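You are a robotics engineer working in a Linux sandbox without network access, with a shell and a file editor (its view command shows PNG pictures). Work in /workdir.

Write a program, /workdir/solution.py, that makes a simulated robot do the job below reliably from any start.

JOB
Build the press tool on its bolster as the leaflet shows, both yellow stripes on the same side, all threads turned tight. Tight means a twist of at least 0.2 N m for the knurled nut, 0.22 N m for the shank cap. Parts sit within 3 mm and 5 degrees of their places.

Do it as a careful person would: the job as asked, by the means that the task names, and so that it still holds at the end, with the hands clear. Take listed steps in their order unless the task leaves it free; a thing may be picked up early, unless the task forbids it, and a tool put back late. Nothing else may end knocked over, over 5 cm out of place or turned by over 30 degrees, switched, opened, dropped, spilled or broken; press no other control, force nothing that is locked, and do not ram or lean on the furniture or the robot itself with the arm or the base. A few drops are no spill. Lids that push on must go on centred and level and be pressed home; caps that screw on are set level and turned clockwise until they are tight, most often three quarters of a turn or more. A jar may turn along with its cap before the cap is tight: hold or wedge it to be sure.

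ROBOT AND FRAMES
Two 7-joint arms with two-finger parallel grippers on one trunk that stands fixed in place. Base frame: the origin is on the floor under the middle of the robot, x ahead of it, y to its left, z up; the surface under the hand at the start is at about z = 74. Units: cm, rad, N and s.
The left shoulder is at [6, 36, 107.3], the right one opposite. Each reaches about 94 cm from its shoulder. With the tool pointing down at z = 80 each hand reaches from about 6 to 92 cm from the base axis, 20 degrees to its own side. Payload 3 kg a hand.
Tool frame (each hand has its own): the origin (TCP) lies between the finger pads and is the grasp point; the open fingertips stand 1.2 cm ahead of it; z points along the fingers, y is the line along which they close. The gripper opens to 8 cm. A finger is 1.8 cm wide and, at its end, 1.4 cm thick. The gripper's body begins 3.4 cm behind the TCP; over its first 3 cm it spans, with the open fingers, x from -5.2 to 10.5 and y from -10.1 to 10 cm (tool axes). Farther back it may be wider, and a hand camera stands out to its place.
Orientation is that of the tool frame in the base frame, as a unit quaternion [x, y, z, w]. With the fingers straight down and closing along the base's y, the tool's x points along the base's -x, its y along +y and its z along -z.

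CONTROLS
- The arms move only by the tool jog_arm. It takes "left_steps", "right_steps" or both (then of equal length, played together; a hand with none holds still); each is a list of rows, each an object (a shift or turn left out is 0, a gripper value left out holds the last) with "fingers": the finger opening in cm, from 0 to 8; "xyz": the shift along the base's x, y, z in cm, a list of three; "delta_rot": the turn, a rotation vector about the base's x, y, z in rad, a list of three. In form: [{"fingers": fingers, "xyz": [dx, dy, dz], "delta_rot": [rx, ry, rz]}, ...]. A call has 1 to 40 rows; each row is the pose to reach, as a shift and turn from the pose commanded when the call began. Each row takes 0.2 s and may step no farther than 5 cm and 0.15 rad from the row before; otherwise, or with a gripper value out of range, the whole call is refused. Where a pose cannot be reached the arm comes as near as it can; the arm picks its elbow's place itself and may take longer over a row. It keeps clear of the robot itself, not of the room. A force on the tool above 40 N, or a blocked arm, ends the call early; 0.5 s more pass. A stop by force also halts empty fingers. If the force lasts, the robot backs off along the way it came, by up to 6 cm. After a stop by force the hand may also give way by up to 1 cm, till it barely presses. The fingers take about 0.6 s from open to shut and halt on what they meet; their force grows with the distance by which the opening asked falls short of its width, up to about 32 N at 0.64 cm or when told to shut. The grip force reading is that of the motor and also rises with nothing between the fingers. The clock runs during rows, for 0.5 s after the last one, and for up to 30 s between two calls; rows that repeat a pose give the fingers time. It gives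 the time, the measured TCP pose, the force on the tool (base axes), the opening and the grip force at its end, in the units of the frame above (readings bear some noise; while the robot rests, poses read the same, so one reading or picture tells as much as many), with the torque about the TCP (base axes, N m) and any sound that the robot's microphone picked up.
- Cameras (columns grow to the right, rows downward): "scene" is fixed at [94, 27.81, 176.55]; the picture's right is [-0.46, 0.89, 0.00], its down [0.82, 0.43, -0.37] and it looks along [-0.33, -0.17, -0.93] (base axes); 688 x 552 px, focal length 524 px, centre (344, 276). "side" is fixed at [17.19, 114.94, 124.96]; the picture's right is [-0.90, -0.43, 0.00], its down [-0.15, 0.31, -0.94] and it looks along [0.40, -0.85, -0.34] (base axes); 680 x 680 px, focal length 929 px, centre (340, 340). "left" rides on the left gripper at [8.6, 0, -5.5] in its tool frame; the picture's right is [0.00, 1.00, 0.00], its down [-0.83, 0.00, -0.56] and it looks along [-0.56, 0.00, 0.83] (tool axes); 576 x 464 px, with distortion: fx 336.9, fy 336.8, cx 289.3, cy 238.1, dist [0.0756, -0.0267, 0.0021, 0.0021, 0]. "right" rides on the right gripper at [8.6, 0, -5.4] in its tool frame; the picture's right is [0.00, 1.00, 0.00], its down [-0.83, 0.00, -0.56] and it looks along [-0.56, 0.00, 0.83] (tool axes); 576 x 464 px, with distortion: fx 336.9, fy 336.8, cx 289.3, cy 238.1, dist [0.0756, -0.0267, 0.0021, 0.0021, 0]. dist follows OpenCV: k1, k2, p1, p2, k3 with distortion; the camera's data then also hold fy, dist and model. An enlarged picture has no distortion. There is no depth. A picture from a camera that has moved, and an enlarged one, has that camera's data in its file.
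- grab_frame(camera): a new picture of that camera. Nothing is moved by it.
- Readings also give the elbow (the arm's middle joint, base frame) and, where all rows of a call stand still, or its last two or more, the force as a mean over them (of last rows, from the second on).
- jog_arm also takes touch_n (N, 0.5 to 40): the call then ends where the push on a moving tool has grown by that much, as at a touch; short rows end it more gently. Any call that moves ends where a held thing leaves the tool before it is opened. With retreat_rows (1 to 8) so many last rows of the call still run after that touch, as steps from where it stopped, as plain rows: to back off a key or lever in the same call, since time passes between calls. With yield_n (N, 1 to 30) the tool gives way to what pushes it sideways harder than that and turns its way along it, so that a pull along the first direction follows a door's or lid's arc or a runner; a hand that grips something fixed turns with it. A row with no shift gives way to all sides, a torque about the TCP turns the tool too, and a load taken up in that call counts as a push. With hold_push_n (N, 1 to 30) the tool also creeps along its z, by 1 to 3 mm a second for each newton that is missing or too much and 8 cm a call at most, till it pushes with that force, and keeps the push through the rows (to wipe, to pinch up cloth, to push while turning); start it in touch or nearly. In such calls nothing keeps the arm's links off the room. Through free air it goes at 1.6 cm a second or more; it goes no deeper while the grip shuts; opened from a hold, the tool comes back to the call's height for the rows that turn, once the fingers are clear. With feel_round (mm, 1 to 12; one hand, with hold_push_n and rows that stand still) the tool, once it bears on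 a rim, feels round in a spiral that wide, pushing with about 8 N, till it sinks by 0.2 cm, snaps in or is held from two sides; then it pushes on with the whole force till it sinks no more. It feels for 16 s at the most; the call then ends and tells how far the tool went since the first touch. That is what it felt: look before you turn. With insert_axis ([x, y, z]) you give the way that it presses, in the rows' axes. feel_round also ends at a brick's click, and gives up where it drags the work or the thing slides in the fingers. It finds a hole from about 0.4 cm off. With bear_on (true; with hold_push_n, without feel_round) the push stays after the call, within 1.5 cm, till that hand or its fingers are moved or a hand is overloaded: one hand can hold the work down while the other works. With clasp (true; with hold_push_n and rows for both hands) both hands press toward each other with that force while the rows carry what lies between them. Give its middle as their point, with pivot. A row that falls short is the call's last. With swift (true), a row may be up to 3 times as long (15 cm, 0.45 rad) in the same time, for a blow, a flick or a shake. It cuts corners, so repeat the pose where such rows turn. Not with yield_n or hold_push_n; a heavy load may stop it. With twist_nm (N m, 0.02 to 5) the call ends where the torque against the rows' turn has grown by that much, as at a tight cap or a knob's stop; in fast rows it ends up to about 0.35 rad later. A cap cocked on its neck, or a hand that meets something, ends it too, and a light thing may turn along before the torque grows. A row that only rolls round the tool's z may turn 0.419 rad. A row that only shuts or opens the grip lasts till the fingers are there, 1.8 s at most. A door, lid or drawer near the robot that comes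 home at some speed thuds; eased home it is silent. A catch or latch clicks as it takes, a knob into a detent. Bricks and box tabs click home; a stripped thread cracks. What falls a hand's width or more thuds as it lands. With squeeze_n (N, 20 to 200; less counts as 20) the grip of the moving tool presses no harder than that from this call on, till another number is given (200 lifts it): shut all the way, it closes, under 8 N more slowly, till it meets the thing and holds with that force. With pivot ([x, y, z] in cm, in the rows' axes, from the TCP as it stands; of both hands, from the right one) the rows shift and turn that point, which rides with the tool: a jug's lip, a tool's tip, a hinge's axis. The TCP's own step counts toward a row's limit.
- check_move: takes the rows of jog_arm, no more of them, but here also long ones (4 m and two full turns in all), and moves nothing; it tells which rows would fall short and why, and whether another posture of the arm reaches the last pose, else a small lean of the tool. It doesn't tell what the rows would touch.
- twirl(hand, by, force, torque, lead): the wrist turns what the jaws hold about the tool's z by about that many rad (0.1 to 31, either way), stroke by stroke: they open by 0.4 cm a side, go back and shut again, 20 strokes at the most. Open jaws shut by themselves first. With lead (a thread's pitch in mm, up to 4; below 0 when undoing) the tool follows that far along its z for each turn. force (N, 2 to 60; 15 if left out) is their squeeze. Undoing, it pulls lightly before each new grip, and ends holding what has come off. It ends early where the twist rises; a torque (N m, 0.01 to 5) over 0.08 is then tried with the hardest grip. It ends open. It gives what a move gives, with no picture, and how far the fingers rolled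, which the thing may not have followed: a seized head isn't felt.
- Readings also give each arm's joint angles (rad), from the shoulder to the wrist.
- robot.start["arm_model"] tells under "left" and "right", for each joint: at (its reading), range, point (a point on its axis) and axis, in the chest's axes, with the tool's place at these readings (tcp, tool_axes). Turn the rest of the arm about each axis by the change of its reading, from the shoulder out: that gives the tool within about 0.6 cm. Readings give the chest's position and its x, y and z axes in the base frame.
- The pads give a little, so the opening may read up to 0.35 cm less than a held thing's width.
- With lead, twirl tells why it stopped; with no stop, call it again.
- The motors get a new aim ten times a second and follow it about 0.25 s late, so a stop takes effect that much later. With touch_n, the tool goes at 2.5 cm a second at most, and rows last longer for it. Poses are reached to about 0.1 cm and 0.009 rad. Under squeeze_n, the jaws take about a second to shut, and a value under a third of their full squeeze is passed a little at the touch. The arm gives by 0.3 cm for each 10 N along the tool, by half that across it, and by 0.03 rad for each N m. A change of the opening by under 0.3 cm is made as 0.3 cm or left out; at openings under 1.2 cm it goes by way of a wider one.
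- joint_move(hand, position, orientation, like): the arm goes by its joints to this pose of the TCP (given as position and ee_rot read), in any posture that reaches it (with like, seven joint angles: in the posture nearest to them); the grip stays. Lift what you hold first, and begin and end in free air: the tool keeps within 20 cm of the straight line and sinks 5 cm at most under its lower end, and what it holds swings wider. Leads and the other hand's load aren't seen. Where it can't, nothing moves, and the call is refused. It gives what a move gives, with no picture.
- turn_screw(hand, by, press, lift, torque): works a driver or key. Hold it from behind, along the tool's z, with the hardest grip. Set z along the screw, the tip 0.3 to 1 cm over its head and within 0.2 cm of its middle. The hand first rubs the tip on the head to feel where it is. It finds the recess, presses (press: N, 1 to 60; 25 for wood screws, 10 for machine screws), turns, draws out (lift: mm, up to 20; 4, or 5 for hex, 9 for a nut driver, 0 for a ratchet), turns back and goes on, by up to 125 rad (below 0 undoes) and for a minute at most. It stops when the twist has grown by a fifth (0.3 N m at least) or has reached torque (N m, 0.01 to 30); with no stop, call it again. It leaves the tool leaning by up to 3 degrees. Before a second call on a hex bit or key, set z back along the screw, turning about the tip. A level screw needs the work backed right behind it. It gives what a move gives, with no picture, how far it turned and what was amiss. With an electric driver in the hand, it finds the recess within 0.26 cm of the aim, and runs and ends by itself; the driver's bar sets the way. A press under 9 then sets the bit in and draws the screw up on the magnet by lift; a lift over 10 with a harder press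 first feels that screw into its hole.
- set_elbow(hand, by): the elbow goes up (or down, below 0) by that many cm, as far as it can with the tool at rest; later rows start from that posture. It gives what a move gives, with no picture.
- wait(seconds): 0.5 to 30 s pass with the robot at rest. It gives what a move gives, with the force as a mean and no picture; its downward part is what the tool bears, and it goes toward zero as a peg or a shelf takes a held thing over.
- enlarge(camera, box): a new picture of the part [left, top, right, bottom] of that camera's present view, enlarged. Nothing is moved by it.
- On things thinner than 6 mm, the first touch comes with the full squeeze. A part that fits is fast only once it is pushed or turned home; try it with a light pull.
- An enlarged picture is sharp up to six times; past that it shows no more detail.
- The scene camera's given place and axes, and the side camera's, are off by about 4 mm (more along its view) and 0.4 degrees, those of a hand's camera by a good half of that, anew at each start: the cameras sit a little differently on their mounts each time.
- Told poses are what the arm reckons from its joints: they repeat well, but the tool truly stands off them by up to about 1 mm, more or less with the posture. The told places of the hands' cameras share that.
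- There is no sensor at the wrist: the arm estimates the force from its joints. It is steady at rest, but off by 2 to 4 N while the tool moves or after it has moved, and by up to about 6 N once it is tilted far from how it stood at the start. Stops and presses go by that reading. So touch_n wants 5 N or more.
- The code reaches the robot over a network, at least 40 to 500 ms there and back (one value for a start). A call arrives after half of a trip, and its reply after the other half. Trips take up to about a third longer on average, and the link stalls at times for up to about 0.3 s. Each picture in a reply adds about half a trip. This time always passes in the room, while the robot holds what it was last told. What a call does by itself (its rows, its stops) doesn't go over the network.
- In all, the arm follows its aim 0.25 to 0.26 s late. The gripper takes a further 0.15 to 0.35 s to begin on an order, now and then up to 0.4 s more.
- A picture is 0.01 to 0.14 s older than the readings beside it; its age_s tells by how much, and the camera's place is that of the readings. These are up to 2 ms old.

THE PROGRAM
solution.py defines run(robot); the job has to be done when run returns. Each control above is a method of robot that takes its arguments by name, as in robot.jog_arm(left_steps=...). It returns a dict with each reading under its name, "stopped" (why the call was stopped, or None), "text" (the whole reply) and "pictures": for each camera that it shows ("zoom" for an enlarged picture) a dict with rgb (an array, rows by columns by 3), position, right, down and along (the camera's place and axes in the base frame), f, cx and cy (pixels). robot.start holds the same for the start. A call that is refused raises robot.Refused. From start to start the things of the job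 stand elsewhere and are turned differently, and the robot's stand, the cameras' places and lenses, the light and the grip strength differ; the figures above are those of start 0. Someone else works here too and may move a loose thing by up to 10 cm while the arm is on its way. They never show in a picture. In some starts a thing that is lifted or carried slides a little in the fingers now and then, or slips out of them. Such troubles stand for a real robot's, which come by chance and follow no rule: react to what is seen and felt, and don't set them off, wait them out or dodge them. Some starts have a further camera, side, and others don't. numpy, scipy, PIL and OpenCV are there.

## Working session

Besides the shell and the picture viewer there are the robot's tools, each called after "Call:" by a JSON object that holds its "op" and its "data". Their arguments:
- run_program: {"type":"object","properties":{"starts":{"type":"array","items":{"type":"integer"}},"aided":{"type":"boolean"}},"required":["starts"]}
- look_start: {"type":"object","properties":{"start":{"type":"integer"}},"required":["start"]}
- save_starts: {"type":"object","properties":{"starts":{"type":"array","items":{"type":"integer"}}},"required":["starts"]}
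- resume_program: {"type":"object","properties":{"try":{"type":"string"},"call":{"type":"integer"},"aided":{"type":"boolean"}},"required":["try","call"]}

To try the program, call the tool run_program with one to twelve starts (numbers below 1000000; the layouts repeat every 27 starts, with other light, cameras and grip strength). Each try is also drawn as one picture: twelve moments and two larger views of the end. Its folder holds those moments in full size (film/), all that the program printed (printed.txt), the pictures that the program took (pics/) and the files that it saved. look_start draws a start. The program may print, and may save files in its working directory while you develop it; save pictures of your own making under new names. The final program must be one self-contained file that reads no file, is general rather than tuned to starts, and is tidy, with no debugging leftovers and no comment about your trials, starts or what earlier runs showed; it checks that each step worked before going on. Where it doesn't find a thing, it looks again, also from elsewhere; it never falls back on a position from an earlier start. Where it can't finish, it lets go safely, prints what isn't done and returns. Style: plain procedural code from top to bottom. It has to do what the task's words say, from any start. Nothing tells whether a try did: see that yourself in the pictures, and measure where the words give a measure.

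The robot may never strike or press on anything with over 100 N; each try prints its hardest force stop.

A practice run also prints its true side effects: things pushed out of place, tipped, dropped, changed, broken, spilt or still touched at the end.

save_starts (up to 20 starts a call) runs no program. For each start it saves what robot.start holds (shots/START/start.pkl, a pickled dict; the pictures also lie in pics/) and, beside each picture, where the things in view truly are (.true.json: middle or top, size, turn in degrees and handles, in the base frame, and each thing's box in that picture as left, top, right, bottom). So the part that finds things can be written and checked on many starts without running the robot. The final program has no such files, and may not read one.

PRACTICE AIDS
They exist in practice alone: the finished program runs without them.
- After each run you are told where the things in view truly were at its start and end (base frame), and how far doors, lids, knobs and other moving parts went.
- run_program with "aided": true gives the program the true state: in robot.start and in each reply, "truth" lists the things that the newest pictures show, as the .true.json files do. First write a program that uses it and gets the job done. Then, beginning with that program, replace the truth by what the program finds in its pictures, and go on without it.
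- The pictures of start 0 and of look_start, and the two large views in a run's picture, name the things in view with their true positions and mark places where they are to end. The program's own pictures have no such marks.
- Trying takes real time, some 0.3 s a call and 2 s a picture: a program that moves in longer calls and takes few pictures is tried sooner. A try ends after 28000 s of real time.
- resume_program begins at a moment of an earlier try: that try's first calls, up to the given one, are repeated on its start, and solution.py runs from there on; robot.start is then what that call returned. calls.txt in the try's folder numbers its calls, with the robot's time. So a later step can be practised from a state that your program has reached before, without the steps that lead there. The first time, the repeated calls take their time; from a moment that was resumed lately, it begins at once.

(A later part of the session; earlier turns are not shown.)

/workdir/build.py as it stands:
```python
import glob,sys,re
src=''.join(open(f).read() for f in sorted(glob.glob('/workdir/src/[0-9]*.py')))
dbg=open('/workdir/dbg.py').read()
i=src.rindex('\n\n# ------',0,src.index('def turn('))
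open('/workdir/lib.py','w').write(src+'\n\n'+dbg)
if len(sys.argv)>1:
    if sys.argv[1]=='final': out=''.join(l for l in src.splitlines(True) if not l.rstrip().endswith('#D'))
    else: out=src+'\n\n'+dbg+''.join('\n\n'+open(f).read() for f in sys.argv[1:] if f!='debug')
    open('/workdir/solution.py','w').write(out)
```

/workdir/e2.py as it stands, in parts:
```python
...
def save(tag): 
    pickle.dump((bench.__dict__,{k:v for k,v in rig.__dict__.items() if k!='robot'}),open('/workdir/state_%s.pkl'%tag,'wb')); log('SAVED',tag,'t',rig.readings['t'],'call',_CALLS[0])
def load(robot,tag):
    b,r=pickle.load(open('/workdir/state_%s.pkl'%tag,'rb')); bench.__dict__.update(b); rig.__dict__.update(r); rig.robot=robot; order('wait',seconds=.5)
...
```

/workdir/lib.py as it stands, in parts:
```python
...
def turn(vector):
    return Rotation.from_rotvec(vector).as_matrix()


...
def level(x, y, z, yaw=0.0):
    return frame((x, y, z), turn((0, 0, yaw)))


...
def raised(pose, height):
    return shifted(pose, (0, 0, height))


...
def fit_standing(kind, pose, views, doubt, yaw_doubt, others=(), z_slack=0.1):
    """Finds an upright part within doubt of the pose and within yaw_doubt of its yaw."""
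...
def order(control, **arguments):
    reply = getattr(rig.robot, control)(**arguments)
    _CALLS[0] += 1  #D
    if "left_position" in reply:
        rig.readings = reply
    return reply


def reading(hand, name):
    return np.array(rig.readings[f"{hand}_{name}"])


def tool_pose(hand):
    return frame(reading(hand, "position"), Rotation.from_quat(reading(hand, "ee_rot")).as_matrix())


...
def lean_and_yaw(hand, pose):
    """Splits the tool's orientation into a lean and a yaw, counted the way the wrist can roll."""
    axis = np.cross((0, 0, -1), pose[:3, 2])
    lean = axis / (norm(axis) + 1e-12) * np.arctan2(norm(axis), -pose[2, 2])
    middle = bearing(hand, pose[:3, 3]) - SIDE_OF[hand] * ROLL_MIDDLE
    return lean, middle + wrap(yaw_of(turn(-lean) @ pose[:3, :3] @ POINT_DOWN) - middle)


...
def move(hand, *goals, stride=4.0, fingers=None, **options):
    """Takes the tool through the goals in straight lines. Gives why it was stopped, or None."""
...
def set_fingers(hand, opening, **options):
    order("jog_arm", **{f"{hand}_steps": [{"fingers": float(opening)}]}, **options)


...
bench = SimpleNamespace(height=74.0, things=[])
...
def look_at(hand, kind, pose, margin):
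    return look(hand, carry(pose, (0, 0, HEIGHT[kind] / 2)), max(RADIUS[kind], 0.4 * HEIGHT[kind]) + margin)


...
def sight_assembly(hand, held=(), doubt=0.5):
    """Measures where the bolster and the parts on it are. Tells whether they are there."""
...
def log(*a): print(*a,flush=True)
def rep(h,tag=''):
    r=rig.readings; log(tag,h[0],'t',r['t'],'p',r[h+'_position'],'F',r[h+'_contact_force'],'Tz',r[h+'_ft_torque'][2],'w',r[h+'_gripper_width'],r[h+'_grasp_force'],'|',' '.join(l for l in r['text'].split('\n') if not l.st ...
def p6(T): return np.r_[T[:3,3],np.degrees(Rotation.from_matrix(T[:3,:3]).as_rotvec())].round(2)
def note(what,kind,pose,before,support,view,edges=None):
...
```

Call:
{"op": "resume_program", "data": {"try": "017_start5", "call": 317, "aided": true}}

```text
start 5: the program ran to its end; ended at 545 s after 24 calls; force stops 0; side effects: none; picture: runs/019_start5/film.png
truly, at the start (base frame, cm): die set bolster middle [68.8, 6.5, 77.5], turned -89.0 degrees; guide pillar middle [79.1, 38.8, 80.5], turned -88.0 degrees; dowel pin middle [79.5, 30.0, 77.1], turned -88.0 degrees; strip guide middle [58.3, 20.9, 74.4], turned 89.0 degrees; urethane spring middle [57.2, -29.8, 76.5], turned 68.0 degrees; guide pillar middle [79.3, 34.3, 80.5], turned -88.0 degrees; dowel pin middle [79.6, 26.4, 77.1], turned -88.0 degrees; strip guide middle [67.1, 50.6, 74.4], turned 121.0 degrees; urethane spring middle [70.6, -8.2, 76.5], turned -172.0 degrees; die plate middle [54.0, 34.1, 74.7], turned 107.0 degrees; stripper plate middle [52.6, -9.2, 74.5], turned -141.0 degrees; punch plate middle [80.0, -15.0, 75.4], turned -85.0 degrees; small die button middle [72.0, 35.7, 74.7], turned -137.0 degrees; thin punch middle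 [79.8, 22.8, 78.7], turned -88.0 degrees; large die button middle [72.1, 43.5, 74.7], turned 94.0 degrees; thick punch middle [79.9, 18.8, 78.7], turned -88.0 degrees
truly, at the end (base frame, cm): die set bolster middle [68.8, 6.5, 77.5], turned -88.0 degrees; guide pillar middle [79.1, 38.8, 80.5], turned -88.0 degrees; dowel pin middle [67.1, 9.2, 77.1], turned -16.0 degrees; strip guide middle [68.7, 9.2, 78.2], turned -88.0 degrees; urethane spring middle [57.2, -29.8, 76.5], turned 68.0 degrees; guide pillar middle [79.3, 34.3, 80.5], turned -88.0 degrees; dowel pin middle [67.3, 3.8, 77.1], turned -49.0 degrees; strip guide middle [68.9, 3.8, 78.2], turned -88.0 degrees; urethane spring middle [70.6, -8.2, 76.5], turned -172.0 degrees; die plate middle [68.8, 6.5, 77.1], turned -88.0 degrees; stripper plate middle [68.8, 6.5, 79.1], turned -88.0 degrees; punch plate middle [80.0, -15.0, 75.4], turned -85.0 degrees; thin punch middle [79.8, 22.8, 78.7], turned -88.0 degrees; large die button middle [69.7, 6.5, 77.1], turned 42.0 degrees; thick punch middle [79.9, 18.8, 78.7], turned -88.0 degrees; knurled nut middle [69.3, 9.2, 80.9], turned 73.0 degrees
p [-0.032 -0.012]
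down r t 483.7 p [69.35, 8.97, 81.84] F [1.2, 0.4, -1.9] Tz 0.08 w 2.41 32.3 | stopped in row 4 (right hand): TOUCH
   over seat [-0.007 -0.002  0.886]
   push [69.35  8.97 81.84] [ 0.9  1.  -0.1] short 0.89
   push [69.35  8.97 81.84] [-0.5  0.1  2.5] short 0.89
   push [69.35  8.97 81.84] [-1.5 -0.4  5.6] short 0.89
   push [69.35  8.97 81.84] [-3.2 -1.9  9.2] short 0.89
SAVED b t 486.5 call 337
twirl r t 515.2 p [69.34, 9.1, 81.64] F [-0.7, -0.2, -2.4] Tz -0.03 w 3.83 0.0 | fingers rolled: 6.283 strokes: 4
t: 515.2
left_position: [36.0, 61.98, 102.29]
left_ee_rot: [-0.342, 0.94, 0.0, 0.0]
left_contact_force: [-0.7, 0.8, 0.2]
left_mean force: [-0.33, 0.99, 0.38]
left_ft_torque: [0.1, -0.24, -0.01]
left_gripper_width: 3.37
left_grasp_force: 0.1
left_joint angles: [-1.011, -0.415, 0.293, 2.616, 0.147, 0.93, -0.131]
left_elbow: [5.08, 29.99, 139.41]
right_position: [69.34, 9.1, 81.64]
right_ee_rot: [-0.653, 0.758, 0.005, 0.001]
right_contact_force: [-0.7, -0.2, -2.4]
right_mean force: [-0.58, -0.2, -2.31]
right_ft_torque: [0.14, -0.02, -0.03]
right_gripper_width: 3.83
right_grasp_force: 0.0
right_joint angles: [0.606, 1.077, 0.019, 1.033, -0.007, 1.03, -0.805]
right_elbow: [32.02, -17.78, 114.99]
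chest position: [0.01, -0.02, 107.3]
chest axes: [[1.0, 0.0, 0.0], [0.0, 1.0, 0.0], [0.0, 0.0, 1.0]]
fingers rolled: 6.283
strokes: 4
[6] x nut [69.3   8.94 80.33 11.44] d [ -0.06  -0.11   0.77   0.35  -0.19 100.  ] q 0.76 rt 150
twirl r t 545.0 p [69.36, 9.12, 81.57] F [-1.6, -0.8, -1.3] Tz 0.08 w 3.83 0.1 | fingers rolled: 6.283 strokes: 4
t: 545.0
left_position: [36.0, 61.98, 102.29]
left_ee_rot: [-0.342, 0.94, 0.0, 0.0]
left_contact_force: [-0.3, 0.3, 1.0]
left_mean force: [-0.51, 0.25, 1.13]
left_ft_torque: [0.16, -0.15, -0.05]
left_gripper_width: 3.37
left_grasp_force: 0.2
left_joint angles: [-1.011, -0.415, 0.293, 2.616, 0.147, 0.93, -0.131]
left_elbow: [5.08, 29.99, 139.41]
right_position: [69.36, 9.12, 81.57]
right_ee_rot: [-0.652, 0.759, 0.007, 0.0]
right_contact_force: [-1.6, -0.8, -1.3]
right_mean force: [-1.6, -0.68, -1.33]
right_ft_torque: [0.13, -0.16, 0.08]
right_gripper_width: 3.83
right_grasp_force: 0.1
right_joint angles: [0.534, 1.087, 0.141, 1.025, -0.131, 1.038, -0.752]
right_elbow: [32.8, -18.81, 114.78]
chest position: [0.01, -0.02, 107.3]
chest axes: [[1.0, 0.0, 0.0], [0.0, 1.0, 0.0], [0.0, 0.0, 1.0]]
fingers rolled: 6.283
strokes: 4
[7] x nut [69.3   8.92 80.23 11.28] d [-0.06 -0.13  0.67  0.64 -0.13 99.83] q 0.75 rt 245
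```

```bash
cd /workdir
cat > solution.py <<'E'
import time,os
def run(robot):
    t=time.time(); print('begin %.1f'%(t%10000), os.getpid())
    for k in range(6):
        robot.jog_arm(left_steps=[{"xyz":[0,0,(.2*i)*(-1)**k]} for i in range(1,41)])
    print('end %.1f'%(time.time()%10000), os.getloadavg()); os.system('ps aux --sort=-%cpu | head -4 | cut -c1-150')
E
```

```text
(no output)
```

Call:
{"op": "run_program", "data": {"starts": [0,1,2,3,4,6], "aided": true}}

```text
start 0: the program ran to its end; ended at 52 s after 6 calls; force stops 0; side effects: none; picture: runs/020_start0/film.png
truly, at the start (base frame, cm): die set bolster middle [70.3, 4.3, 77.5], turned -100.0 degrees; guide pillar middle [84.1, 39.9, 80.5], turned -105.0 degrees; dowel pin middle [81.8, 31.4, 77.1], turned -105.0 degrees; strip guide middle [59.2, 17.1, 74.4], turned -11.0 degrees; urethane spring middle [65.8, -33.4, 76.5], turned -115.0 degrees; guide pillar middle [82.9, 35.6, 80.5], turned -105.0 degrees; dowel pin middle [80.9, 27.9, 77.1], turned -105.0 degrees; strip guide middle [92.1, 34.4, 74.4], turned 4.0 degrees; urethane spring middle [65.3, -25.6, 76.5], turned -47.0 degrees; die plate middle [65.8, 29.1, 74.7], turned 111.0 degrees; stripper plate middle [63.8, -13.6, 74.5], turned 100.0 degrees; punch plate middle [80.2, -15.3, 75.4], turned 32.0 degrees; small die button middle [69.5, 42.0, 74.7], turned -115.0 degrees; thin punch middle [80.0, 24.4, 78.7], turned -105.0 degrees; large die button middle [56.1, 9.2, 74.7], turned -163.0 degrees; thick punch middle [79.0, 20.6, 78.7], turned -105.0 degrees
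truly, at the end (base frame, cm): die set bolster middle [70.3, 4.3, 77.5], turned -100.0 degrees; guide pillar middle [84.1, 39.9, 80.5], turned -105.0 degrees; dowel pin middle [81.8, 31.4, 77.1], turned -105.0 degrees; strip guide middle [59.2, 17.1, 74.4], turned -11.0 degrees; urethane spring middle [65.8, -33.4, 76.5], turned -115.0 degrees; guide pillar middle [82.9, 35.6, 80.5], turned -105.0 degrees; dowel pin middle [80.9, 27.9, 77.1], turned -105.0 degrees; strip guide middle [92.1, 34.4, 74.4], turned 4.0 degrees; urethane spring middle [65.3, -25.6, 76.5], turned -47.0 degrees; die plate middle [65.8, 29.1, 74.7], turned 111.0 degrees; stripper plate middle [63.8, -13.6, 74.5], turned 100.0 degrees; punch plate middle [80.2, -15.3, 75.4], turned 32.0 degrees; small die button middle [69.5, 42.0, 74.7], turned -115.0 degrees; thin punch middle [80.0, 24.4, 78.7], turned -105.0 degrees; large die button middle [56.1, 9.2, 74.7], turned -163.0 degrees; thick punch middle [79.0, 20.6, 78.7], turned -105.0 degrees
begin 7962.8 2954
end 7985.5 (0.11865234375, 0.0302734375, 0.00927734375)
USER       PID %CPU %MEM    VSZ   RSS TTY      STAT START   TIME COMMAND

start 1: the program ran to its end; ended at 53 s after 6 calls; force stops 0; side effects: none; picture: runs/020_start1/film.png
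truly, at the start (base frame, cm): die set bolster middle [71.2, -4.8, 77.5], turned -93.0 degrees; guide pillar middle [79.0, 30.5, 80.5], turned -90.0 degrees; dowel pin middle [79.0, 21.7, 77.1], turned -90.0 degrees; strip guide middle [83.9, 2.7, 74.4], turned 159.0 degrees; urethane spring middle [60.7, 5.0, 76.5], turned 127.0 degrees; guide pillar middle [79.0, 26.0, 80.5], turned -90.0 degrees; dowel pin middle [79.0, 18.1, 77.1], turned -90.0 degrees; strip guide middle [85.5, 17.8, 74.4], turned 161.0 degrees; urethane spring middle [82.1, -20.8, 76.5], turned -43.0 degrees; die plate middle [64.3, 15.6, 74.7], turned -36.0 degrees; stripper plate middle [52.2, -20.3, 74.5], turned -142.0 degrees; punch plate middle [77.7, -36.2, 75.4], turned 107.0 degrees; small die button middle [55.4, -7.9, 74.7], turned 88.0 degrees; thin punch middle [79.0, 14.5, 78.7], turned -90.0 degrees; large die button middle [68.2, 24.1, 74.7], turned -66.0 degrees; thick punch middle [79.0, 10.5, 78.7], turned -90.0 degrees
truly, at the end (base frame, cm): die set bolster middle [71.2, -4.8, 77.5], turned -93.0 degrees; guide pillar middle [79.0, 30.5, 80.5], turned -90.0 degrees; dowel pin middle [79.0, 21.7, 77.1], turned -90.0 degrees; strip guide middle [83.9, 2.7, 74.4], turned 159.0 degrees; urethane spring middle [60.7, 5.0, 76.5], turned 127.0 degrees; guide pillar middle [79.0, 26.0, 80.5], turned -90.0 degrees; dowel pin middle [79.0, 18.1, 77.1], turned -90.0 degrees; strip guide middle [85.5, 17.8, 74.4], turned 161.0 degrees; urethane spring middle [82.1, -20.8, 76.5], turned -43.0 degrees; die plate middle [64.3, 15.6, 74.7], turned -36.0 degrees; stripper plate middle [52.2, -20.3, 74.5], turned -142.0 degrees; punch plate middle [77.7, -36.2, 75.4], turned 107.0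 degrees; small die button middle [55.4, -7.9, 74.7], turned 88.0 degrees; thin punch middle [79.0, 14.5, 78.7], turned -90.0 degrees; large die button middle [68.2, 24.1, 74.7], turned -66.0 degrees; thick punch middle [79.0, 10.5, 78.7], turned -90.0 degrees
begin 7962.3 2942
end 7985.8 (0.11865234375, 0.0302734375, 0.00927734375)
USER       PID %CPU %MEM    VSZ   RSS TTY      STAT START   TIME COMMAND

start 2: the program ran to its end; ended at 52 s after 6 calls; force stops 0; side effects: none; picture: runs/020_start2/film.png
truly, at the start (base frame, cm): die set bolster middle [54.3, 0.5, 77.5], turned 122.0 degrees; guide pillar middle [81.6, 32.5, 80.5], turned -88.0 degrees; dowel pin middle [81.9, 23.7, 77.1], turned -88.0 degrees; strip guide middle [67.2, 7.4, 74.4], turned 26.0 degrees; urethane spring middle [80.4, 0.7, 76.5], turned 62.0 degrees; guide pillar middle [81.8, 28.0, 80.5], turned -88.0 degrees; dowel pin middle [82.1, 20.1, 77.1], turned -88.0 degrees; strip guide middle [72.6, 37.7, 74.4], turned 33.0 degrees; urethane spring middle [50.2, -24.6, 76.5], turned -44.0 degrees; die plate middle [69.1, 16.7, 74.7], turned 109.0 degrees; stripper plate middle [59.1, -21.5, 74.5], turned 65.0 degrees; punch plate middle [78.1, -13.2, 75.4], turned -57.0 degrees; small die button middle [64.2, 38.6, 74.7], turned -28.0 degrees; thin punch middle [82.2, 16.5, 78.7], turned -88.0 degrees; large die button middle [81.7, 39.3, 74.7], turned -155.0 degrees; thick punch middle [82.4, 12.5, 78.7], turned -88.0 degrees
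truly, at the end (base frame, cm): die set bolster middle [54.3, 0.5, 77.5], turned 122.0 degrees; guide pillar middle [81.6, 32.5, 80.5], turned -88.0 degrees; dowel pin middle [81.9, 23.7, 77.1], turned -88.0 degrees; strip guide middle [67.2, 7.4, 74.4], turned 26.0 degrees; urethane spring middle [80.4, 0.7, 76.5], turned 62.0 degrees; guide pillar middle [81.8, 28.0, 80.5], turned -88.0 degrees; dowel pin middle [82.1, 20.1, 77.1], turned -88.0 degrees; strip guide middle [72.6, 37.7, 74.4], turned 33.0 degrees; urethane spring middle [50.2, -24.6, 76.5], turned -44.0 degrees; die plate middle [69.1, 16.7, 74.7], turned 109.0 degrees; stripper plate middle [59.1, -21.5, 74.5], turned 65.0 degrees; punch plate middle [78.1, -13.2, 75.4], turned -57.0 degrees; small die button middle [64.2, 38.6, 74.7], turned -28.0 degrees; thin punch middle [82.2, 16.5, 78.7], turned -88.0 degrees; large die button middle [81.7, 39.3, 74.7], turned -155.0 degrees; thick punch middle [82.4, 12.5, 78.7], turned -88.0 degrees
begin 7960.4 2930
end 7983.8 (0.11865234375, 0.0302734375, 0.00927734375)
USER       PID %CPU %MEM    VSZ   RSS TTY      STAT START   TIME COMMAND

start 3: the program ran to its end; ended at 53 s after 6 calls; force stops 0; side effects: none; picture: runs/020_start3/film.png
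truly, at the start (base frame, cm): die set bolster middle [77.5, -4.9, 77.5], turned 3.0 degrees; guide pillar middle [83.5, 24.0, 80.5], turned -94.0 degrees; dowel pin middle [82.9, 15.2, 77.1], turned -94.0 degrees; strip guide middle [71.9, 5.7, 74.4], turned 69.0 degrees; urethane spring middle [63.2, -27.1, 76.5], turned 61.0 degrees; guide pillar middle [83.2, 19.5, 80.5], turned -94.0 degrees; dowel pin middle [82.6, 11.6, 77.1], turned -94.0 degrees; strip guide middle [63.2, -1.6, 74.4], turned -134.0 degrees; urethane spring middle [56.2, -36.4, 76.5], turned 17.0 degrees; die plate middle [58.2, 27.5, 74.7], turned 157.0 degrees; stripper plate middle [72.2, -16.4, 74.5], turned 173.0 degrees; punch plate middle [88.0, -40.9, 75.4], turned 29.0 degrees; small die button middle [63.1, 12.0, 74.7], turned 112.0 degrees; thin punch middle [82.3, 8.0, 78.7], turned -94.0 degrees; large die button middle [83.4, 40.0, 74.7], turned 29.0 degrees; thick punch middle [82.1, 4.0, 78.7], turned -94.0 degrees
truly, at the end (base frame, cm): die set bolster middle [77.5, -4.9, 77.5], turned 3.0 degrees; guide pillar middle [83.5, 24.0, 80.5], turned -94.0 degrees; dowel pin middle [82.9, 15.2, 77.1], turned -94.0 degrees; strip guide middle [71.9, 5.7, 74.4], turned 69.0 degrees; urethane spring middle [63.2, -27.1, 76.5], turned 61.0 degrees; guide pillar middle [83.2, 19.5, 80.5], turned -94.0 degrees; dowel pin middle [82.6, 11.6, 77.1], turned -94.0 degrees; strip guide middle [63.2, -1.6, 74.4], turned -134.0 degrees; urethane spring middle [56.2, -36.4, 76.5], turned 17.0 degrees; die plate middle [58.2, 27.5, 74.7], turned 157.0 degrees; stripper plate middle [72.2, -16.4, 74.5], turned 173.0 degrees; punch plate middle [88.0, -40.9, 75.4], turned 29.0 degrees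; small die button middle [63.1, 12.0, 74.7], turned 112.0 degrees; thin punch middle [82.3, 8.0, 78.7], turned -94.0 degrees; large die button middle [83.4, 40.0, 74.7], turned 29.0 degrees; thick punch middle [82.1, 4.0, 78.7], turned -94.0 degrees
begin 7977.8 2971
end 8000.0 (0.17236328125, 0.04541015625, 0.013671875)
USER       PID %CPU %MEM    VSZ   RSS TTY      STAT START   TIME COMMAND
root         1  0.2  0.3  68540 15460 ?        S<Ll 04:02   0:15 /process_api --firecracker-init --addr 0.0.0.0:2024 --max-ws-buffer-size 32768 --bloc

start 4: the program ran to its end; ended at 52 s after 6 calls; force stops 0; side effects: none; picture: runs/020_start4/film.png
truly, at the start (base frame, cm): die set bolster middle [69.7, -3.6, 77.5], turned 166.0 degrees; guide pillar middle [78.6, 26.7, 80.5], turned -95.0 degrees; dowel pin middle [77.8, 18.0, 77.1], turned -95.0 degrees; strip guide middle [81.8, 43.6, 74.4], turned 166.0 degrees; urethane spring middle [77.4, -23.6, 76.5], turned 124.0 degrees; guide pillar middle [78.2, 22.3, 80.5], turned -95.0 degrees; dowel pin middle [77.5, 14.4, 77.1], turned -95.0 degrees; strip guide middle [53.5, 27.0, 74.4], turned 118.0 degrees; urethane spring middle [50.7, -6.1, 76.5], turned 160.0 degrees; die plate middle [59.2, 17.5, 74.7], turned 54.0 degrees; stripper plate middle [69.9, -16.2, 74.5], turned -167.0 degrees; punch plate middle [56.0, -29.7, 75.4], turned 31.0 degrees; small die button middle [54.9, 7.7, 74.7], turned 71.0 degrees; thin punch middle [77.2, 10.8, 78.7], turned -95.0 degrees; large die button middle [50.7, 13.4, 74.7], turned -89.0 degrees; thick punch middle [76.8, 6.8, 78.7], turned -95.0 degrees
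truly, at the end (base frame, cm): die set bolster middle [69.7, -3.6, 77.5], turned 166.0 degrees; guide pillar middle [78.6, 26.7, 80.5], turned -95.0 degrees; dowel pin middle [77.8, 18.0, 77.1], turned -95.0 degrees; strip guide middle [81.8, 43.6, 74.4], turned 166.0 degrees; urethane spring middle [77.4, -23.6, 76.5], turned 124.0 degrees; guide pillar middle [78.2, 22.3, 80.5], turned -95.0 degrees; dowel pin middle [77.5, 14.4, 77.1], turned -95.0 degrees; strip guide middle [53.5, 27.0, 74.4], turned 118.0 degrees; urethane spring middle [50.7, -6.1, 76.5], turned 160.0 degrees; die plate middle [59.2, 17.5, 74.7], turned 54.0 degrees; stripper plate middle [69.9, -16.2, 74.5], turned -167.0 degrees; punch plate middle [56.0, -29.7, 75.4], turned 31.0 degrees; small die button middle [54.9, 7.7, 74.7], turned 71.0 degrees; thin punch middle [77.2, 10.8, 78.7], turned -95.0 degrees; large die button middle [50.7, 13.4, 74.7], turned -89.0 degrees; thick punch middle [76.8, 6.8, 78.7], turned -95.0 degrees
begin 7962.5 2946
end 7986.2 (0.11865234375, 0.0302734375, 0.00927734375)
USER       PID %CPU %MEM    VSZ   RSS TTY      STAT START   TIME COMMAND

start 6: the program ran to its end; ended at 53 s after 6 calls; force stops 0; side effects: none; picture: runs/020_start6/film.png
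truly, at the start (base frame, cm): die set bolster middle [67.9, 19.0, 77.5], turned -91.0 degrees; guide pillar middle [80.6, 41.0, 80.5], turned -87.0 degrees; dowel pin middle [81.0, 32.2, 77.1], turned -87.0 degrees; strip guide middle [83.0, 47.5, 74.4], turned 167.0 degrees; urethane spring middle [80.3, 13.8, 76.5], turned 82.0 degrees; guide pillar middle [80.8, 36.5, 80.5], turned -87.0 degrees; dowel pin middle [81.2, 28.6, 77.1], turned -87.0 degrees; strip guide middle [69.5, 58.3, 74.4], turned 25.0 degrees; urethane spring middle [67.8, -24.5, 76.5], turned 59.0 degrees; die plate middle [55.0, 34.5, 74.7], turned -178.0 degrees; stripper plate middle [63.7, -11.7, 74.5], turned -45.0 degrees; punch plate middle [77.2, -6.4, 75.4], turned 122.0 degrees; small die button middle [58.8, 18.4, 74.7], turned 65.0 degrees; thin punch middle [81.4, 25.0, 78.7], turned -87.0 degrees; large die button middle [52.0, 20.0, 74.7], turned 88.0 degrees; thick punch middle [81.6, 21.0, 78.7], turned -87.0 degrees
truly, at the end (base frame, cm): die set bolster middle [67.9, 19.0, 77.5], turned -91.0 degrees; guide pillar middle [80.6, 41.0, 80.5], turned -87.0 degrees; dowel pin middle [81.0, 32.2, 77.1], turned -87.0 degrees; strip guide middle [83.0, 47.5, 74.4], turned 167.0 degrees; urethane spring middle [80.3, 13.8, 76.5], turned 82.0 degrees; guide pillar middle [80.8, 36.5, 80.5], turned -87.0 degrees; dowel pin middle [81.2, 28.6, 77.1], turned -87.0 degrees; strip guide middle [69.5, 58.3, 74.4], turned 25.0 degrees; urethane spring middle [67.8, -24.5, 76.5], turned 59.0 degrees; die plate middle [55.0, 34.5, 74.7], turned -178.0 degrees; stripper plate middle [63.7, -11.7, 74.5], turned -45.0 degrees; punch plate middle [77.2, -6.4, 75.4], turned 122.0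 degrees; small die button middle [58.8, 18.4, 74.7], turned 65.0 degrees; thin punch middle [81.4, 25.0, 78.7], turned -87.0 degrees; large die button middle [52.0, 20.0, 74.7], turned 88.0 degrees; thick punch middle [81.6, 21.0, 78.7], turned -87.0 degrees
begin 7974.3 2963
end 7997.1 (0.10009765625, 0.02880859375, 0.00830078125)
USER       PID %CPU %MEM    VSZ   RSS TTY      STAT START   TIME COMMAND
```

```bash
cd /workdir; tail -8 runs/019_start5/calls.txt | cut -c1-200; cat > e3.py <<'E'
def run(robot):
    load(robot,'b'); _CALLS[0]=342
    h,held,g,plan=pickle.load(open('/workdir/nut.pkl','rb')); th=bench.things[-1]
    for by in (.8,31,31,3):
        r=order('twirl',hand=h,by=by,force=15,torque=.3,lead=1.25); rep(h,'twirl'); log(p6(tool_pose(h)),reading(h,'joint angles'),'call',_CALLS[0])
        v=look_at(h,'nut',tool_pose(h)@held,2.5); p,q=fit_standing('nut',tool_pose(h)@held,[v],.3,0,z_slack=1); note('x','nut',p,th.pose,q,v)
    move(h,raised(tool_pose(h),6)); sight_assembly(h); save('c')
E
python3 build.py e2.py e3.py
```

```text
334 483.7 s jog_arm
335 484.6 s jog_arm
336 485.6 s jog_arm
337 486.5 s jog_arm
338 515.2 s twirl
339 515.4 s enlarge
340 545.0 s twirl
341 545.2 s enlarge
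```

Call:
{"op": "resume_program", "data": {"try": "019_start5", "call": 341, "aided": true}}

```text
start 5: the program ran to its end; ended at 697 s after 11 calls; force stops 0; side effects: none; picture: runs/021_start5/film.png
truly, at the start (base frame, cm): die set bolster middle [68.8, 6.5, 77.5], turned -89.0 degrees; guide pillar middle [79.1, 38.8, 80.5], turned -88.0 degrees; dowel pin middle [79.5, 30.0, 77.1], turned -88.0 degrees; strip guide middle [58.3, 20.9, 74.4], turned 89.0 degrees; urethane spring middle [57.2, -29.8, 76.5], turned 68.0 degrees; guide pillar middle [79.3, 34.3, 80.5], turned -88.0 degrees; dowel pin middle [79.6, 26.4, 77.1], turned -88.0 degrees; strip guide middle [67.1, 50.6, 74.4], turned 121.0 degrees; urethane spring middle [70.6, -8.2, 76.5], turned -172.0 degrees; die plate middle [54.0, 34.1, 74.7], turned 107.0 degrees; stripper plate middle [52.6, -9.2, 74.5], turned -141.0 degrees; punch plate middle [80.0, -15.0, 75.4], turned -85.0 degrees; small die button middle [72.0, 35.7, 74.7], turned -137.0 degrees; thin punch middle [79.8, 22.8, 78.7], turned -88.0 degrees; large die button middle [72.1, 43.5, 74.7], turned 94.0 degrees; thick punch middle [79.9, 18.8, 78.7], turned -88.0 degrees
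truly, at the end (base frame, cm): die set bolster middle [68.7, 6.5, 77.5], turned -88.0 degrees; guide pillar middle [79.1, 38.8, 80.5], turned -88.0 degrees; dowel pin middle [67.0, 9.1, 77.1], turned -16.0 degrees; strip guide middle [68.7, 9.2, 78.2], turned -88.0 degrees; urethane spring middle [57.2, -29.8, 76.5], turned 68.0 degrees; guide pillar middle [79.3, 34.3, 80.5], turned -88.0 degrees; dowel pin middle [67.2, 3.8, 77.1], turned -48.0 degrees; strip guide middle [68.8, 3.8, 78.2], turned -88.0 degrees; urethane spring middle [70.6, -8.2, 76.5], turned -172.0 degrees; die plate middle [68.7, 6.5, 77.1], turned -88.0 degrees; stripper plate middle [68.8, 6.5, 79.1], turned -88.0 degrees; punch plate middle [80.0, -15.0, 75.4], turned -85.0 degrees; thin punch middle [79.8, 22.8, 78.7], turned -88.0 degrees; large die button middle [69.6, 6.5, 77.1], turned 42.0 degrees; thick punch middle [79.9, 18.8, 78.7], turned -88.0 degrees; knurled nut middle [69.2, 9.2, 80.4], turned 64.0 degrees
twirl r t 553.0 p [69.33, 9.1, 81.58] F [0.0, -1.7, -0.2] Tz -0.11 w 3.83 0.1 | fingers rolled: 0.803 strokes: 1
[  69.33    9.1    81.58   54.98 -171.04   -0.9 ] [ 0.606  1.084  0.017  1.023 -0.005  1.038 -0.003] call 343
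[1] x nut [ 69.16   9.    80.22 -34.41] d [-0.21 -0.05  0.66  0.44  0.25 54.15] q 0.81 rt 253
twirl r t 616.8 p [69.24, 9.1, 81.31] F [-0.5, -0.7, -0.6] Tz -0.11 w 3.83 0.1 | fingers rolled: 17.628 strokes: 7
[  69.24    9.1    81.31 -109.28 -142.3    -1.44] [ 0.73   1.08  -0.188  1.054  0.213  1.014  1.84 ] call 345
[2] x nut [  69.25    9.34   79.91 -145.1 ] d [ -0.11   0.29   0.35   0.65   0.32 -56.54] q 0.85 rt 444
twirl r t 675.6 p [69.31, 9.1, 81.26] F [-0.9, -0.9, -1.4] Tz -0.01 w 3.8 0.0 | fingers rolled: 7.784 strokes: 7 stopped: the twist at the wrist rose to the torque asked for
[ 69.31   9.1   81.26 -13.67 179.36   0.9 ] [ 0.588  1.077  0.049  1.045 -0.042  1.011  0.482] call 347
[3] x nut [ 69.11   9.07  79.73 -61.33] d [-0.26  0.03  0.17  0.3  -0.16 27.23] q 0.82 rt 628
twirl r t 695.0 p [69.3, 9.08, 81.25] F [0.1, -0.1, -1.2] Tz -0.1 w 3.83 0.0 | fingers rolled: 3.002 strokes: 2
[  69.3     9.08   81.25  -66.56 -167.12   -0.72] [ 0.675  1.08  -0.096  1.042  0.108  1.016  1.33 ] call 349
[4] x nut [  69.16    9.23   79.73 -113.48] d [ -0.21   0.19   0.17   0.28   0.09 -24.92] q 0.84 rt 677
[5] assembly bolster [ 68.74   6.43  73.98 -88.17] d [-0.09  0.1   0.02  0.02  0.13  0.39] q 0.76 rt 678
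SAVED c t 696.4 call 352
```

```bash
cd /workdir
cat > e3.py <<'E'
def nut_yaw():
    r=order('grab_frame',camera='scene'); T=r['truth']
    if not any('nut' in t['name'] for t in T): T=order('grab_frame',camera='right')['truth']
    return [(t['yaw'],t['centre']) for t in T if t['name'] in('knurled nut','die set bolster')]
def roll(h,a,n=1,**o):
    r=order('jog_arm',**{h+'_steps':[{'delta_rot':[0,0,-a*(i+1)/n]} for i in range(n)]},**o)
    log('roll %.2f'%a,'yaw %.1f'%np.degrees(lean_and_yaw(h,tool_pose(h))[1]),'T',reading(h,'ft_torque'),'F',reading(h,'contact_force'),reading(h,'gripper_width'),r['stopped'],nut_yaw())
def run(robot):
    load(robot,'b'); _CALLS[0]=350; h='right'
    roll(h,-.3,2); roll(h,.1,2); set_fingers(h,0); roll(h,0)
    for k in range(5): roll(h,.05)
    roll(h,-.5,5); roll(h,-.5,5)
    for k in range(3): roll(h,.2,2)
    for k in range(10): roll(h,.06)
E
python3 build.py e2.py e3.py
```

```text
(no output)
```

Call:
{"op": "resume_program", "data": {"try": "021_start5", "call": 349, "aided": true}}

```text
start 5: the program ran to its end; ended at 727 s after 48 calls; force stops 0; side effects: pt nut0 is still touched; picture: runs/022_start5/film.png
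truly, at the start (base frame, cm): die set bolster middle [68.8, 6.5, 77.5], turned -89.0 degrees; guide pillar middle [79.1, 38.8, 80.5], turned -88.0 degrees; dowel pin middle [79.5, 30.0, 77.1], turned -88.0 degrees; strip guide middle [58.3, 20.9, 74.4], turned 89.0 degrees; urethane spring middle [57.2, -29.8, 76.5], turned 68.0 degrees; guide pillar middle [79.3, 34.3, 80.5], turned -88.0 degrees; dowel pin middle [79.6, 26.4, 77.1], turned -88.0 degrees; strip guide middle [67.1, 50.6, 74.4], turned 121.0 degrees; urethane spring middle [70.6, -8.2, 76.5], turned -172.0 degrees; die plate middle [54.0, 34.1, 74.7], turned 107.0 degrees; stripper plate middle [52.6, -9.2, 74.5], turned -141.0 degrees; punch plate middle [80.0, -15.0, 75.4], turned -85.0 degrees; small die button middle [72.0, 35.7, 74.7], turned -137.0 degrees; thin punch middle [79.8, 22.8, 78.7], turned -88.0 degrees; large die button middle [72.1, 43.5, 74.7], turned 94.0 degrees; thick punch middle [79.9, 18.8, 78.7], turned -88.0 degrees
truly, at the end (base frame, cm): die set bolster middle [68.7, 6.5, 77.5], turned -88.0 degrees; guide pillar middle [79.1, 38.8, 80.5], turned -88.0 degrees; dowel pin middle [67.0, 9.2, 77.1], turned -16.0 degrees; strip guide middle [68.7, 9.2, 78.2], turned -88.0 degrees; urethane spring middle [57.2, -29.8, 76.5], turned 68.0 degrees; guide pillar middle [79.3, 34.3, 80.5], turned -88.0 degrees; dowel pin middle [67.2, 3.8, 77.1], turned -48.0 degrees; strip guide middle [68.8, 3.8, 78.2], turned -88.0 degrees; urethane spring middle [70.6, -8.2, 76.5], turned -172.0 degrees; die plate middle [68.7, 6.5, 77.1], turned -88.0 degrees; stripper plate middle [68.7, 6.5, 79.1], turned -88.0 degrees; punch plate middle [80.0, -15.0, 75.4], turned -85.0 degrees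; thin punch middle [79.8, 22.8, 78.7], turned -88.0 degrees; thick punch middle [79.9, 18.8, 78.7], turned -88.0 degrees; knurled nut middle [69.2, 9.2, 80.4], turned 66.0 degrees; knurled nut middle [83.0, 4.8, 74.8], turned -157.0 degrees
34.3 T [0.13 0.05 0.12] F [ 1.3 -0.3 -0.7] 2.41 None [(-88.0, [68.7, 6.5, 77.5]), (64.0, [69.2, 9.2, 80.4])]
roll 0.05 yaw -37.2 T [-0.13  0.14  0.18] F [ 0.7 -0.1 -0.3] 2.41 None [(-88.0, [68.7, 6.5, 77.5]), (64.0, [69.2, 9.2, 80.4])]
roll 0.05 yaw -39.9 T [ 0.16 -0.12  0.19] F [ 1.2  0.5 -0.4] 2.38 None [(-88.0, [68.7, 6.5, 77.5]), (64.0, [69.2, 9.2, 80.4])]
roll 0.05 yaw -42.9 T [ 0.08 -0.02  0.13] F [-2.8 -2.5  0.3] 2.41 None [(-88.0, [68.7, 6.5, 77.5]), (64.0, [69.2, 9.2, 80.4])]
roll 0.05 yaw -45.6 T [0.11 0.17 0.1 ] F [-2.2 -3.1  0.4] 2.44 None [(-88.0, [68.7, 6.5, 77.5]), (63.0, [69.2, 9.2, 80.4])]
roll -0.50 yaw -17.9 T [ 0.2  -0.18 -0.27] F [-1.4 -1.6  0.5] 2.41 None [(-88.0, [68.7, 6.5, 77.5]), (64.0, [69.2, 9.2, 80.4])]
roll -0.50 yaw 11.4 T [ 0.11 -0.14  0.1 ] F [-3.4 -3.6  0. ] 2.41 None [(-88.0, [68.7, 6.5, 77.5]), (91.0, [69.2, 9.2, 80.5])]
roll 0.20 yaw 0.2 T [-0.21  0.04  0.18] F [-2.6 -3.2  0.4] 2.41 None [(-88.0, [68.7, 6.5, 77.5]), (80.0, [69.2, 9.2, 80.4])]
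roll 0.20 yaw -11.1 T [0.06 0.22 0.16] F [-0.4 -1.4  0.3] 2.41 None [(-88.0, [68.7, 6.5, 77.5]), (72.0, [69.2, 9.2, 80.4])]
roll 0.20 yaw -23.2 T [ 0.13 -0.01  0.2 ] F [-2.9 -3.3 -1.9] 2.38 None [(-88.0, [68.7, 6.5, 77.5]), (68.0, [69.2, 9.2, 80.4])]
roll 0.06 yaw -26.2 T [ 0.15 -0.05  0.14] F [-0.7 -0.1 -2.8] 2.41 None [(-88.0, [68.7, 6.5, 77.5]), (68.0, [69.2, 9.2, 80.4])]
roll 0.06 yaw -29.9 T [ 0.15 -0.04  0.1 ] F [-1.  -1.2 -1.2] 2.41 None [(-88.0, [68.7, 6.5, 77.5]), (68.0, [69.2, 9.2, 80.4])]
roll 0.06 yaw -33.1 T [ 0.17 -0.23  0.11] F [-0.9 -1.7 -0.8] 2.41 None [(-88.0, [68.7, 6.5, 77.5]), (67.0, [69.2, 9.2, 80.4])]
roll 0.06 yaw -36.2 T [0.1  0.   0.16] F [ 0.5 -0.7 -0.2] 2.38 None [(-88.0, [68.7, 6.5, 77.5]), (67.0, [69.2, 9.2, 80.4])]
roll 0.06 yaw -39.8 T [ 0.1  -0.19  0.24] F [-2.6 -3.8  1.4] 2.41 None [(-88.0, [68.7, 6.5, 77.5]), (67.0, [69.2, 9.2, 80.4])]
roll 0.06 yaw -43.4 T [0.03 0.13 0.03] F [-0.1 -0.6  1.1] 2.44 None [(-88.0, [68.7, 6.5, 77.5]), (67.0, [69.2, 9.2, 80.4])]
roll 0.06 yaw -46.8 T [0.11 0.01 0.17] F [-0.7 -1.4  0.6] 2.44 None [(-88.0, [68.7, 6.5, 77.5]), (67.0, [69.2, 9.2, 80.4])]
roll 0.06 yaw -50.1 T [0.01 0.03 0.19] F [ 0.5 -0.5  0. ] 2.44 None [(-88.0, [68.7, 6.5, 77.5]), (67.0, [69.2, 9.2, 80.4])]
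roll 0.06 yaw -53.7 T [ 0.25 -0.3   0.07] F [-0.7 -1.3 -0.8] 2.41 None [(-88.0, [68.7, 6.5, 77.5]), (66.0, [69.2, 9.2, 80.4])]
roll 0.06 yaw -57.2 T [0.09 0.14 0.01] F [-2.2 -2.6  0.3] 2.41 None [(-88.0, [68.7, 6.5, 77.5]), (66.0, [69.2, 9.2, 80.4])]
```

```bash
cd /workdir && cat runs/022_start5/printed.txt
```

```text
roll -0.30 yaw -25.9 T [ 0.07 -0.01 -0.09] F [-0.5 -0.5 -1. ] 3.83 None [(-88.0, [68.7, 6.5, 77.5]), (64.0, [69.2, 9.2, 80.4])]
roll 0.10 yaw -31.6 T [ 0.3   0.05 -0.02] F [ 0.4 -0.8 -0.9] 3.83 None [(-88.0, [68.7, 6.5, 77.5]), (64.0, [69.2, 9.2, 80.4])]
roll 0.00 yaw -32.0 T [ 0.38 -0.05 -0.03] F [ 2.2 -0.1 -1.1] 2.41 None [(-88.0, [68.7, 6.5, 77.5]), (64.0, [69.2, 9.2, 80.4])]
roll 0.05 yaw -34.3 T [0.13 0.05 0.12] F [ 1.3 -0.3 -0.7] 2.41 None [(-88.0, [68.7, 6.5, 77.5]), (64.0, [69.2, 9.2, 80.4])]
roll 0.05 yaw -37.2 T [-0.13  0.14  0.18] F [ 0.7 -0.1 -0.3] 2.41 None [(-88.0, [68.7, 6.5, 77.5]), (64.0, [69.2, 9.2, 80.4])]
roll 0.05 yaw -39.9 T [ 0.16 -0.12  0.19] F [ 1.2  0.5 -0.4] 2.38 None [(-88.0, [68.7, 6.5, 77.5]), (64.0, [69.2, 9.2, 80.4])]
roll 0.05 yaw -42.9 T [ 0.08 -0.02  0.13] F [-2.8 -2.5  0.3] 2.41 None [(-88.0, [68.7, 6.5, 77.5]), (64.0, [69.2, 9.2, 80.4])]
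roll 0.05 yaw -45.6 T [0.11 0.17 0.1 ] F [-2.2 -3.1  0.4] 2.44 None [(-88.0, [68.7, 6.5, 77.5]), (63.0, [69.2, 9.2, 80.4])]
roll -0.50 yaw -17.9 T [ 0.2  -0.18 -0.27] F [-1.4 -1.6  0.5] 2.41 None [(-88.0, [68.7, 6.5, 77.5]), (64.0, [69.2, 9.2, 80.4])]
roll -0.50 yaw 11.4 T [ 0.11 -0.14  0.1 ] F [-3.4 -3.6  0. ] 2.41 None [(-88.0, [68.7, 6.5, 77.5]), (91.0, [69.2, 9.2, 80.5])]
roll 0.20 yaw 0.2 T [-0.21  0.04  0.18] F [-2.6 -3.2  0.4] 2.41 None [(-88.0, [68.7, 6.5, 77.5]), (80.0, [69.2, 9.2, 80.4])]
roll 0.20 yaw -11.1 T [0.06 0.22 0.16] F [-0.4 -1.4  0.3] 2.41 None [(-88.0, [68.7, 6.5, 77.5]), (72.0, [69.2, 9.2, 80.4])]
roll 0.20 yaw -23.2 T [ 0.13 -0.01  0.2 ] F [-2.9 -3.3 -1.9] 2.38 None [(-88.0, [68.7, 6.5, 77.5]), (68.0, [69.2, 9.2, 80.4])]
roll 0.06 yaw -26.2 T [ 0.15 -0.05  0.14] F [-0.7 -0.1 -2.8] 2.41 None [(-88.0, [68.7, 6.5, 77.5]), (68.0, [69.2, 9.2, 80.4])]
roll 0.06 yaw -29.9 T [ 0.15 -0.04  0.1 ] F [-1.  -1.2 -1.2] 2.41 None [(-88.0, [68.7, 6.5, 77.5]), (68.0, [69.2, 9.2, 80.4])]
roll 0.06 yaw -33.1 T [ 0.17 -0.23  0.11] F [-0.9 -1.7 -0.8] 2.41 None [(-88.0, [68.7, 6.5, 77.5]), (67.0, [69.2, 9.2, 80.4])]
roll 0.06 yaw -36.2 T [0.1  0.   0.16] F [ 0.5 -0.7 -0.2] 2.38 None [(-88.0, [68.7, 6.5, 77.5]), (67.0, [69.2, 9.2, 80.4])]
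roll 0.06 yaw -39.8 T [ 0.1  -0.19  0.24] F [-2.6 -3.8  1.4] 2.41 None [(-88.0, [68.7, 6.5, 77.5]), (67.0, [69.2, 9.2, 80.4])]
roll 0.06 yaw -43.4 T [0.03 0.13 0.03] F [-0.1 -0.6  1.1] 2.44 None [(-88.0, [68.7, 6.5, 77.5]), (67.0, [69.2, 9.2, 80.4])]
roll 0.06 yaw -46.8 T [0.11 0.01 0.17] F [-0.7 -1.4  0.6] 2.44 None [(-88.0, [68.7, 6.5, 77.5]), (67.0, [69.2, 9.2, 80.4])]
roll 0.06 yaw -50.1 T [0.01 0.03 0.19] F [ 0.5 -0.5  0. ] 2.44 None [(-88.0, [68.7, 6.5, 77.5]), (67.0, [69.2, 9.2, 80.4])]
roll 0.06 yaw -53.7 T [ 0.25 -0.3   0.07] F [-0.7 -1.3 -0.8] 2.41 None [(-88.0, [68.7, 6.5, 77.5]), (66.0, [69.2, 9.2, 80.4])]
roll 0.06 yaw -57.2 T [0.09 0.14 0.01] F [-2.2 -2.6  0.3] 2.41 None [(-88.0, [68.7, 6.5, 77.5]), (66.0, [69.2, 9.2, 80.4])]
```

```bash
cd /workdir
cat > e3.py <<'E'
def nut_yaw():
    r=order('grab_frame',camera='scene'); T=r['truth']
    if not any('nut' in t['name'] and t['centre'][2]>78 for t in T): T=order('grab_frame',camera='right')['truth']
    return [t['yaw'] for t in T if t['name'] in('knurled nut','die set bolster') and t['centre'][2]>76]
def roll(h,a,n=1,**o):
    r=order('jog_arm',**{h+'_steps':[{'delta_rot':[0,0,-a*(i+1)/n]} for i in range(n)]},**o)
    log('roll %.2f/%d'%(a,n),o,'yaw %.1f'%np.degrees(lean_and_yaw(h,tool_pose(h))[1]),'Tz',reading(h,'ft_torque')[2],reading(h,'gripper_width'),reading(h,'grasp_force'),(r['stopped'] or '')[:60],nut_yaw())
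def home(h,g): set_fingers(h,3.6); move(h,g); set_fingers(h,0)
def run(robot):
    load(robot,'b'); _CALLS[0]=350; h='right'; g=raised(tool_pose(h)@level(0,0,0,-.6),-.25)
    for how in (dict(force=15,torque=.2),dict(force=15,torque=.3),dict(force=60,torque=.3),dict(force=25,torque=.45),dict(force=60,torque=1.0)):
        home(h,g); roll(h,-1.2,4)
        r=order('twirl',hand=h,by=3,lead=1.25,**how); log(how,'t',r['t'],r['text'].split('chest axes')[1].split('\n')[1:],nut_yaw())
    home(h,g); roll(h,-1.2,4)
    home(h,g)
    for tw in (.2,.3,.4,.5): roll(h,1.2,8,twist_nm=tw); home(h,g)
    roll(h,1.6,4); home(h,g); roll(h,1.6,16); home(h,g); roll(h,1.6,40); set_fingers(h,4)
E
python3 build.py e2.py e3.py
```

```text
(no output)
```

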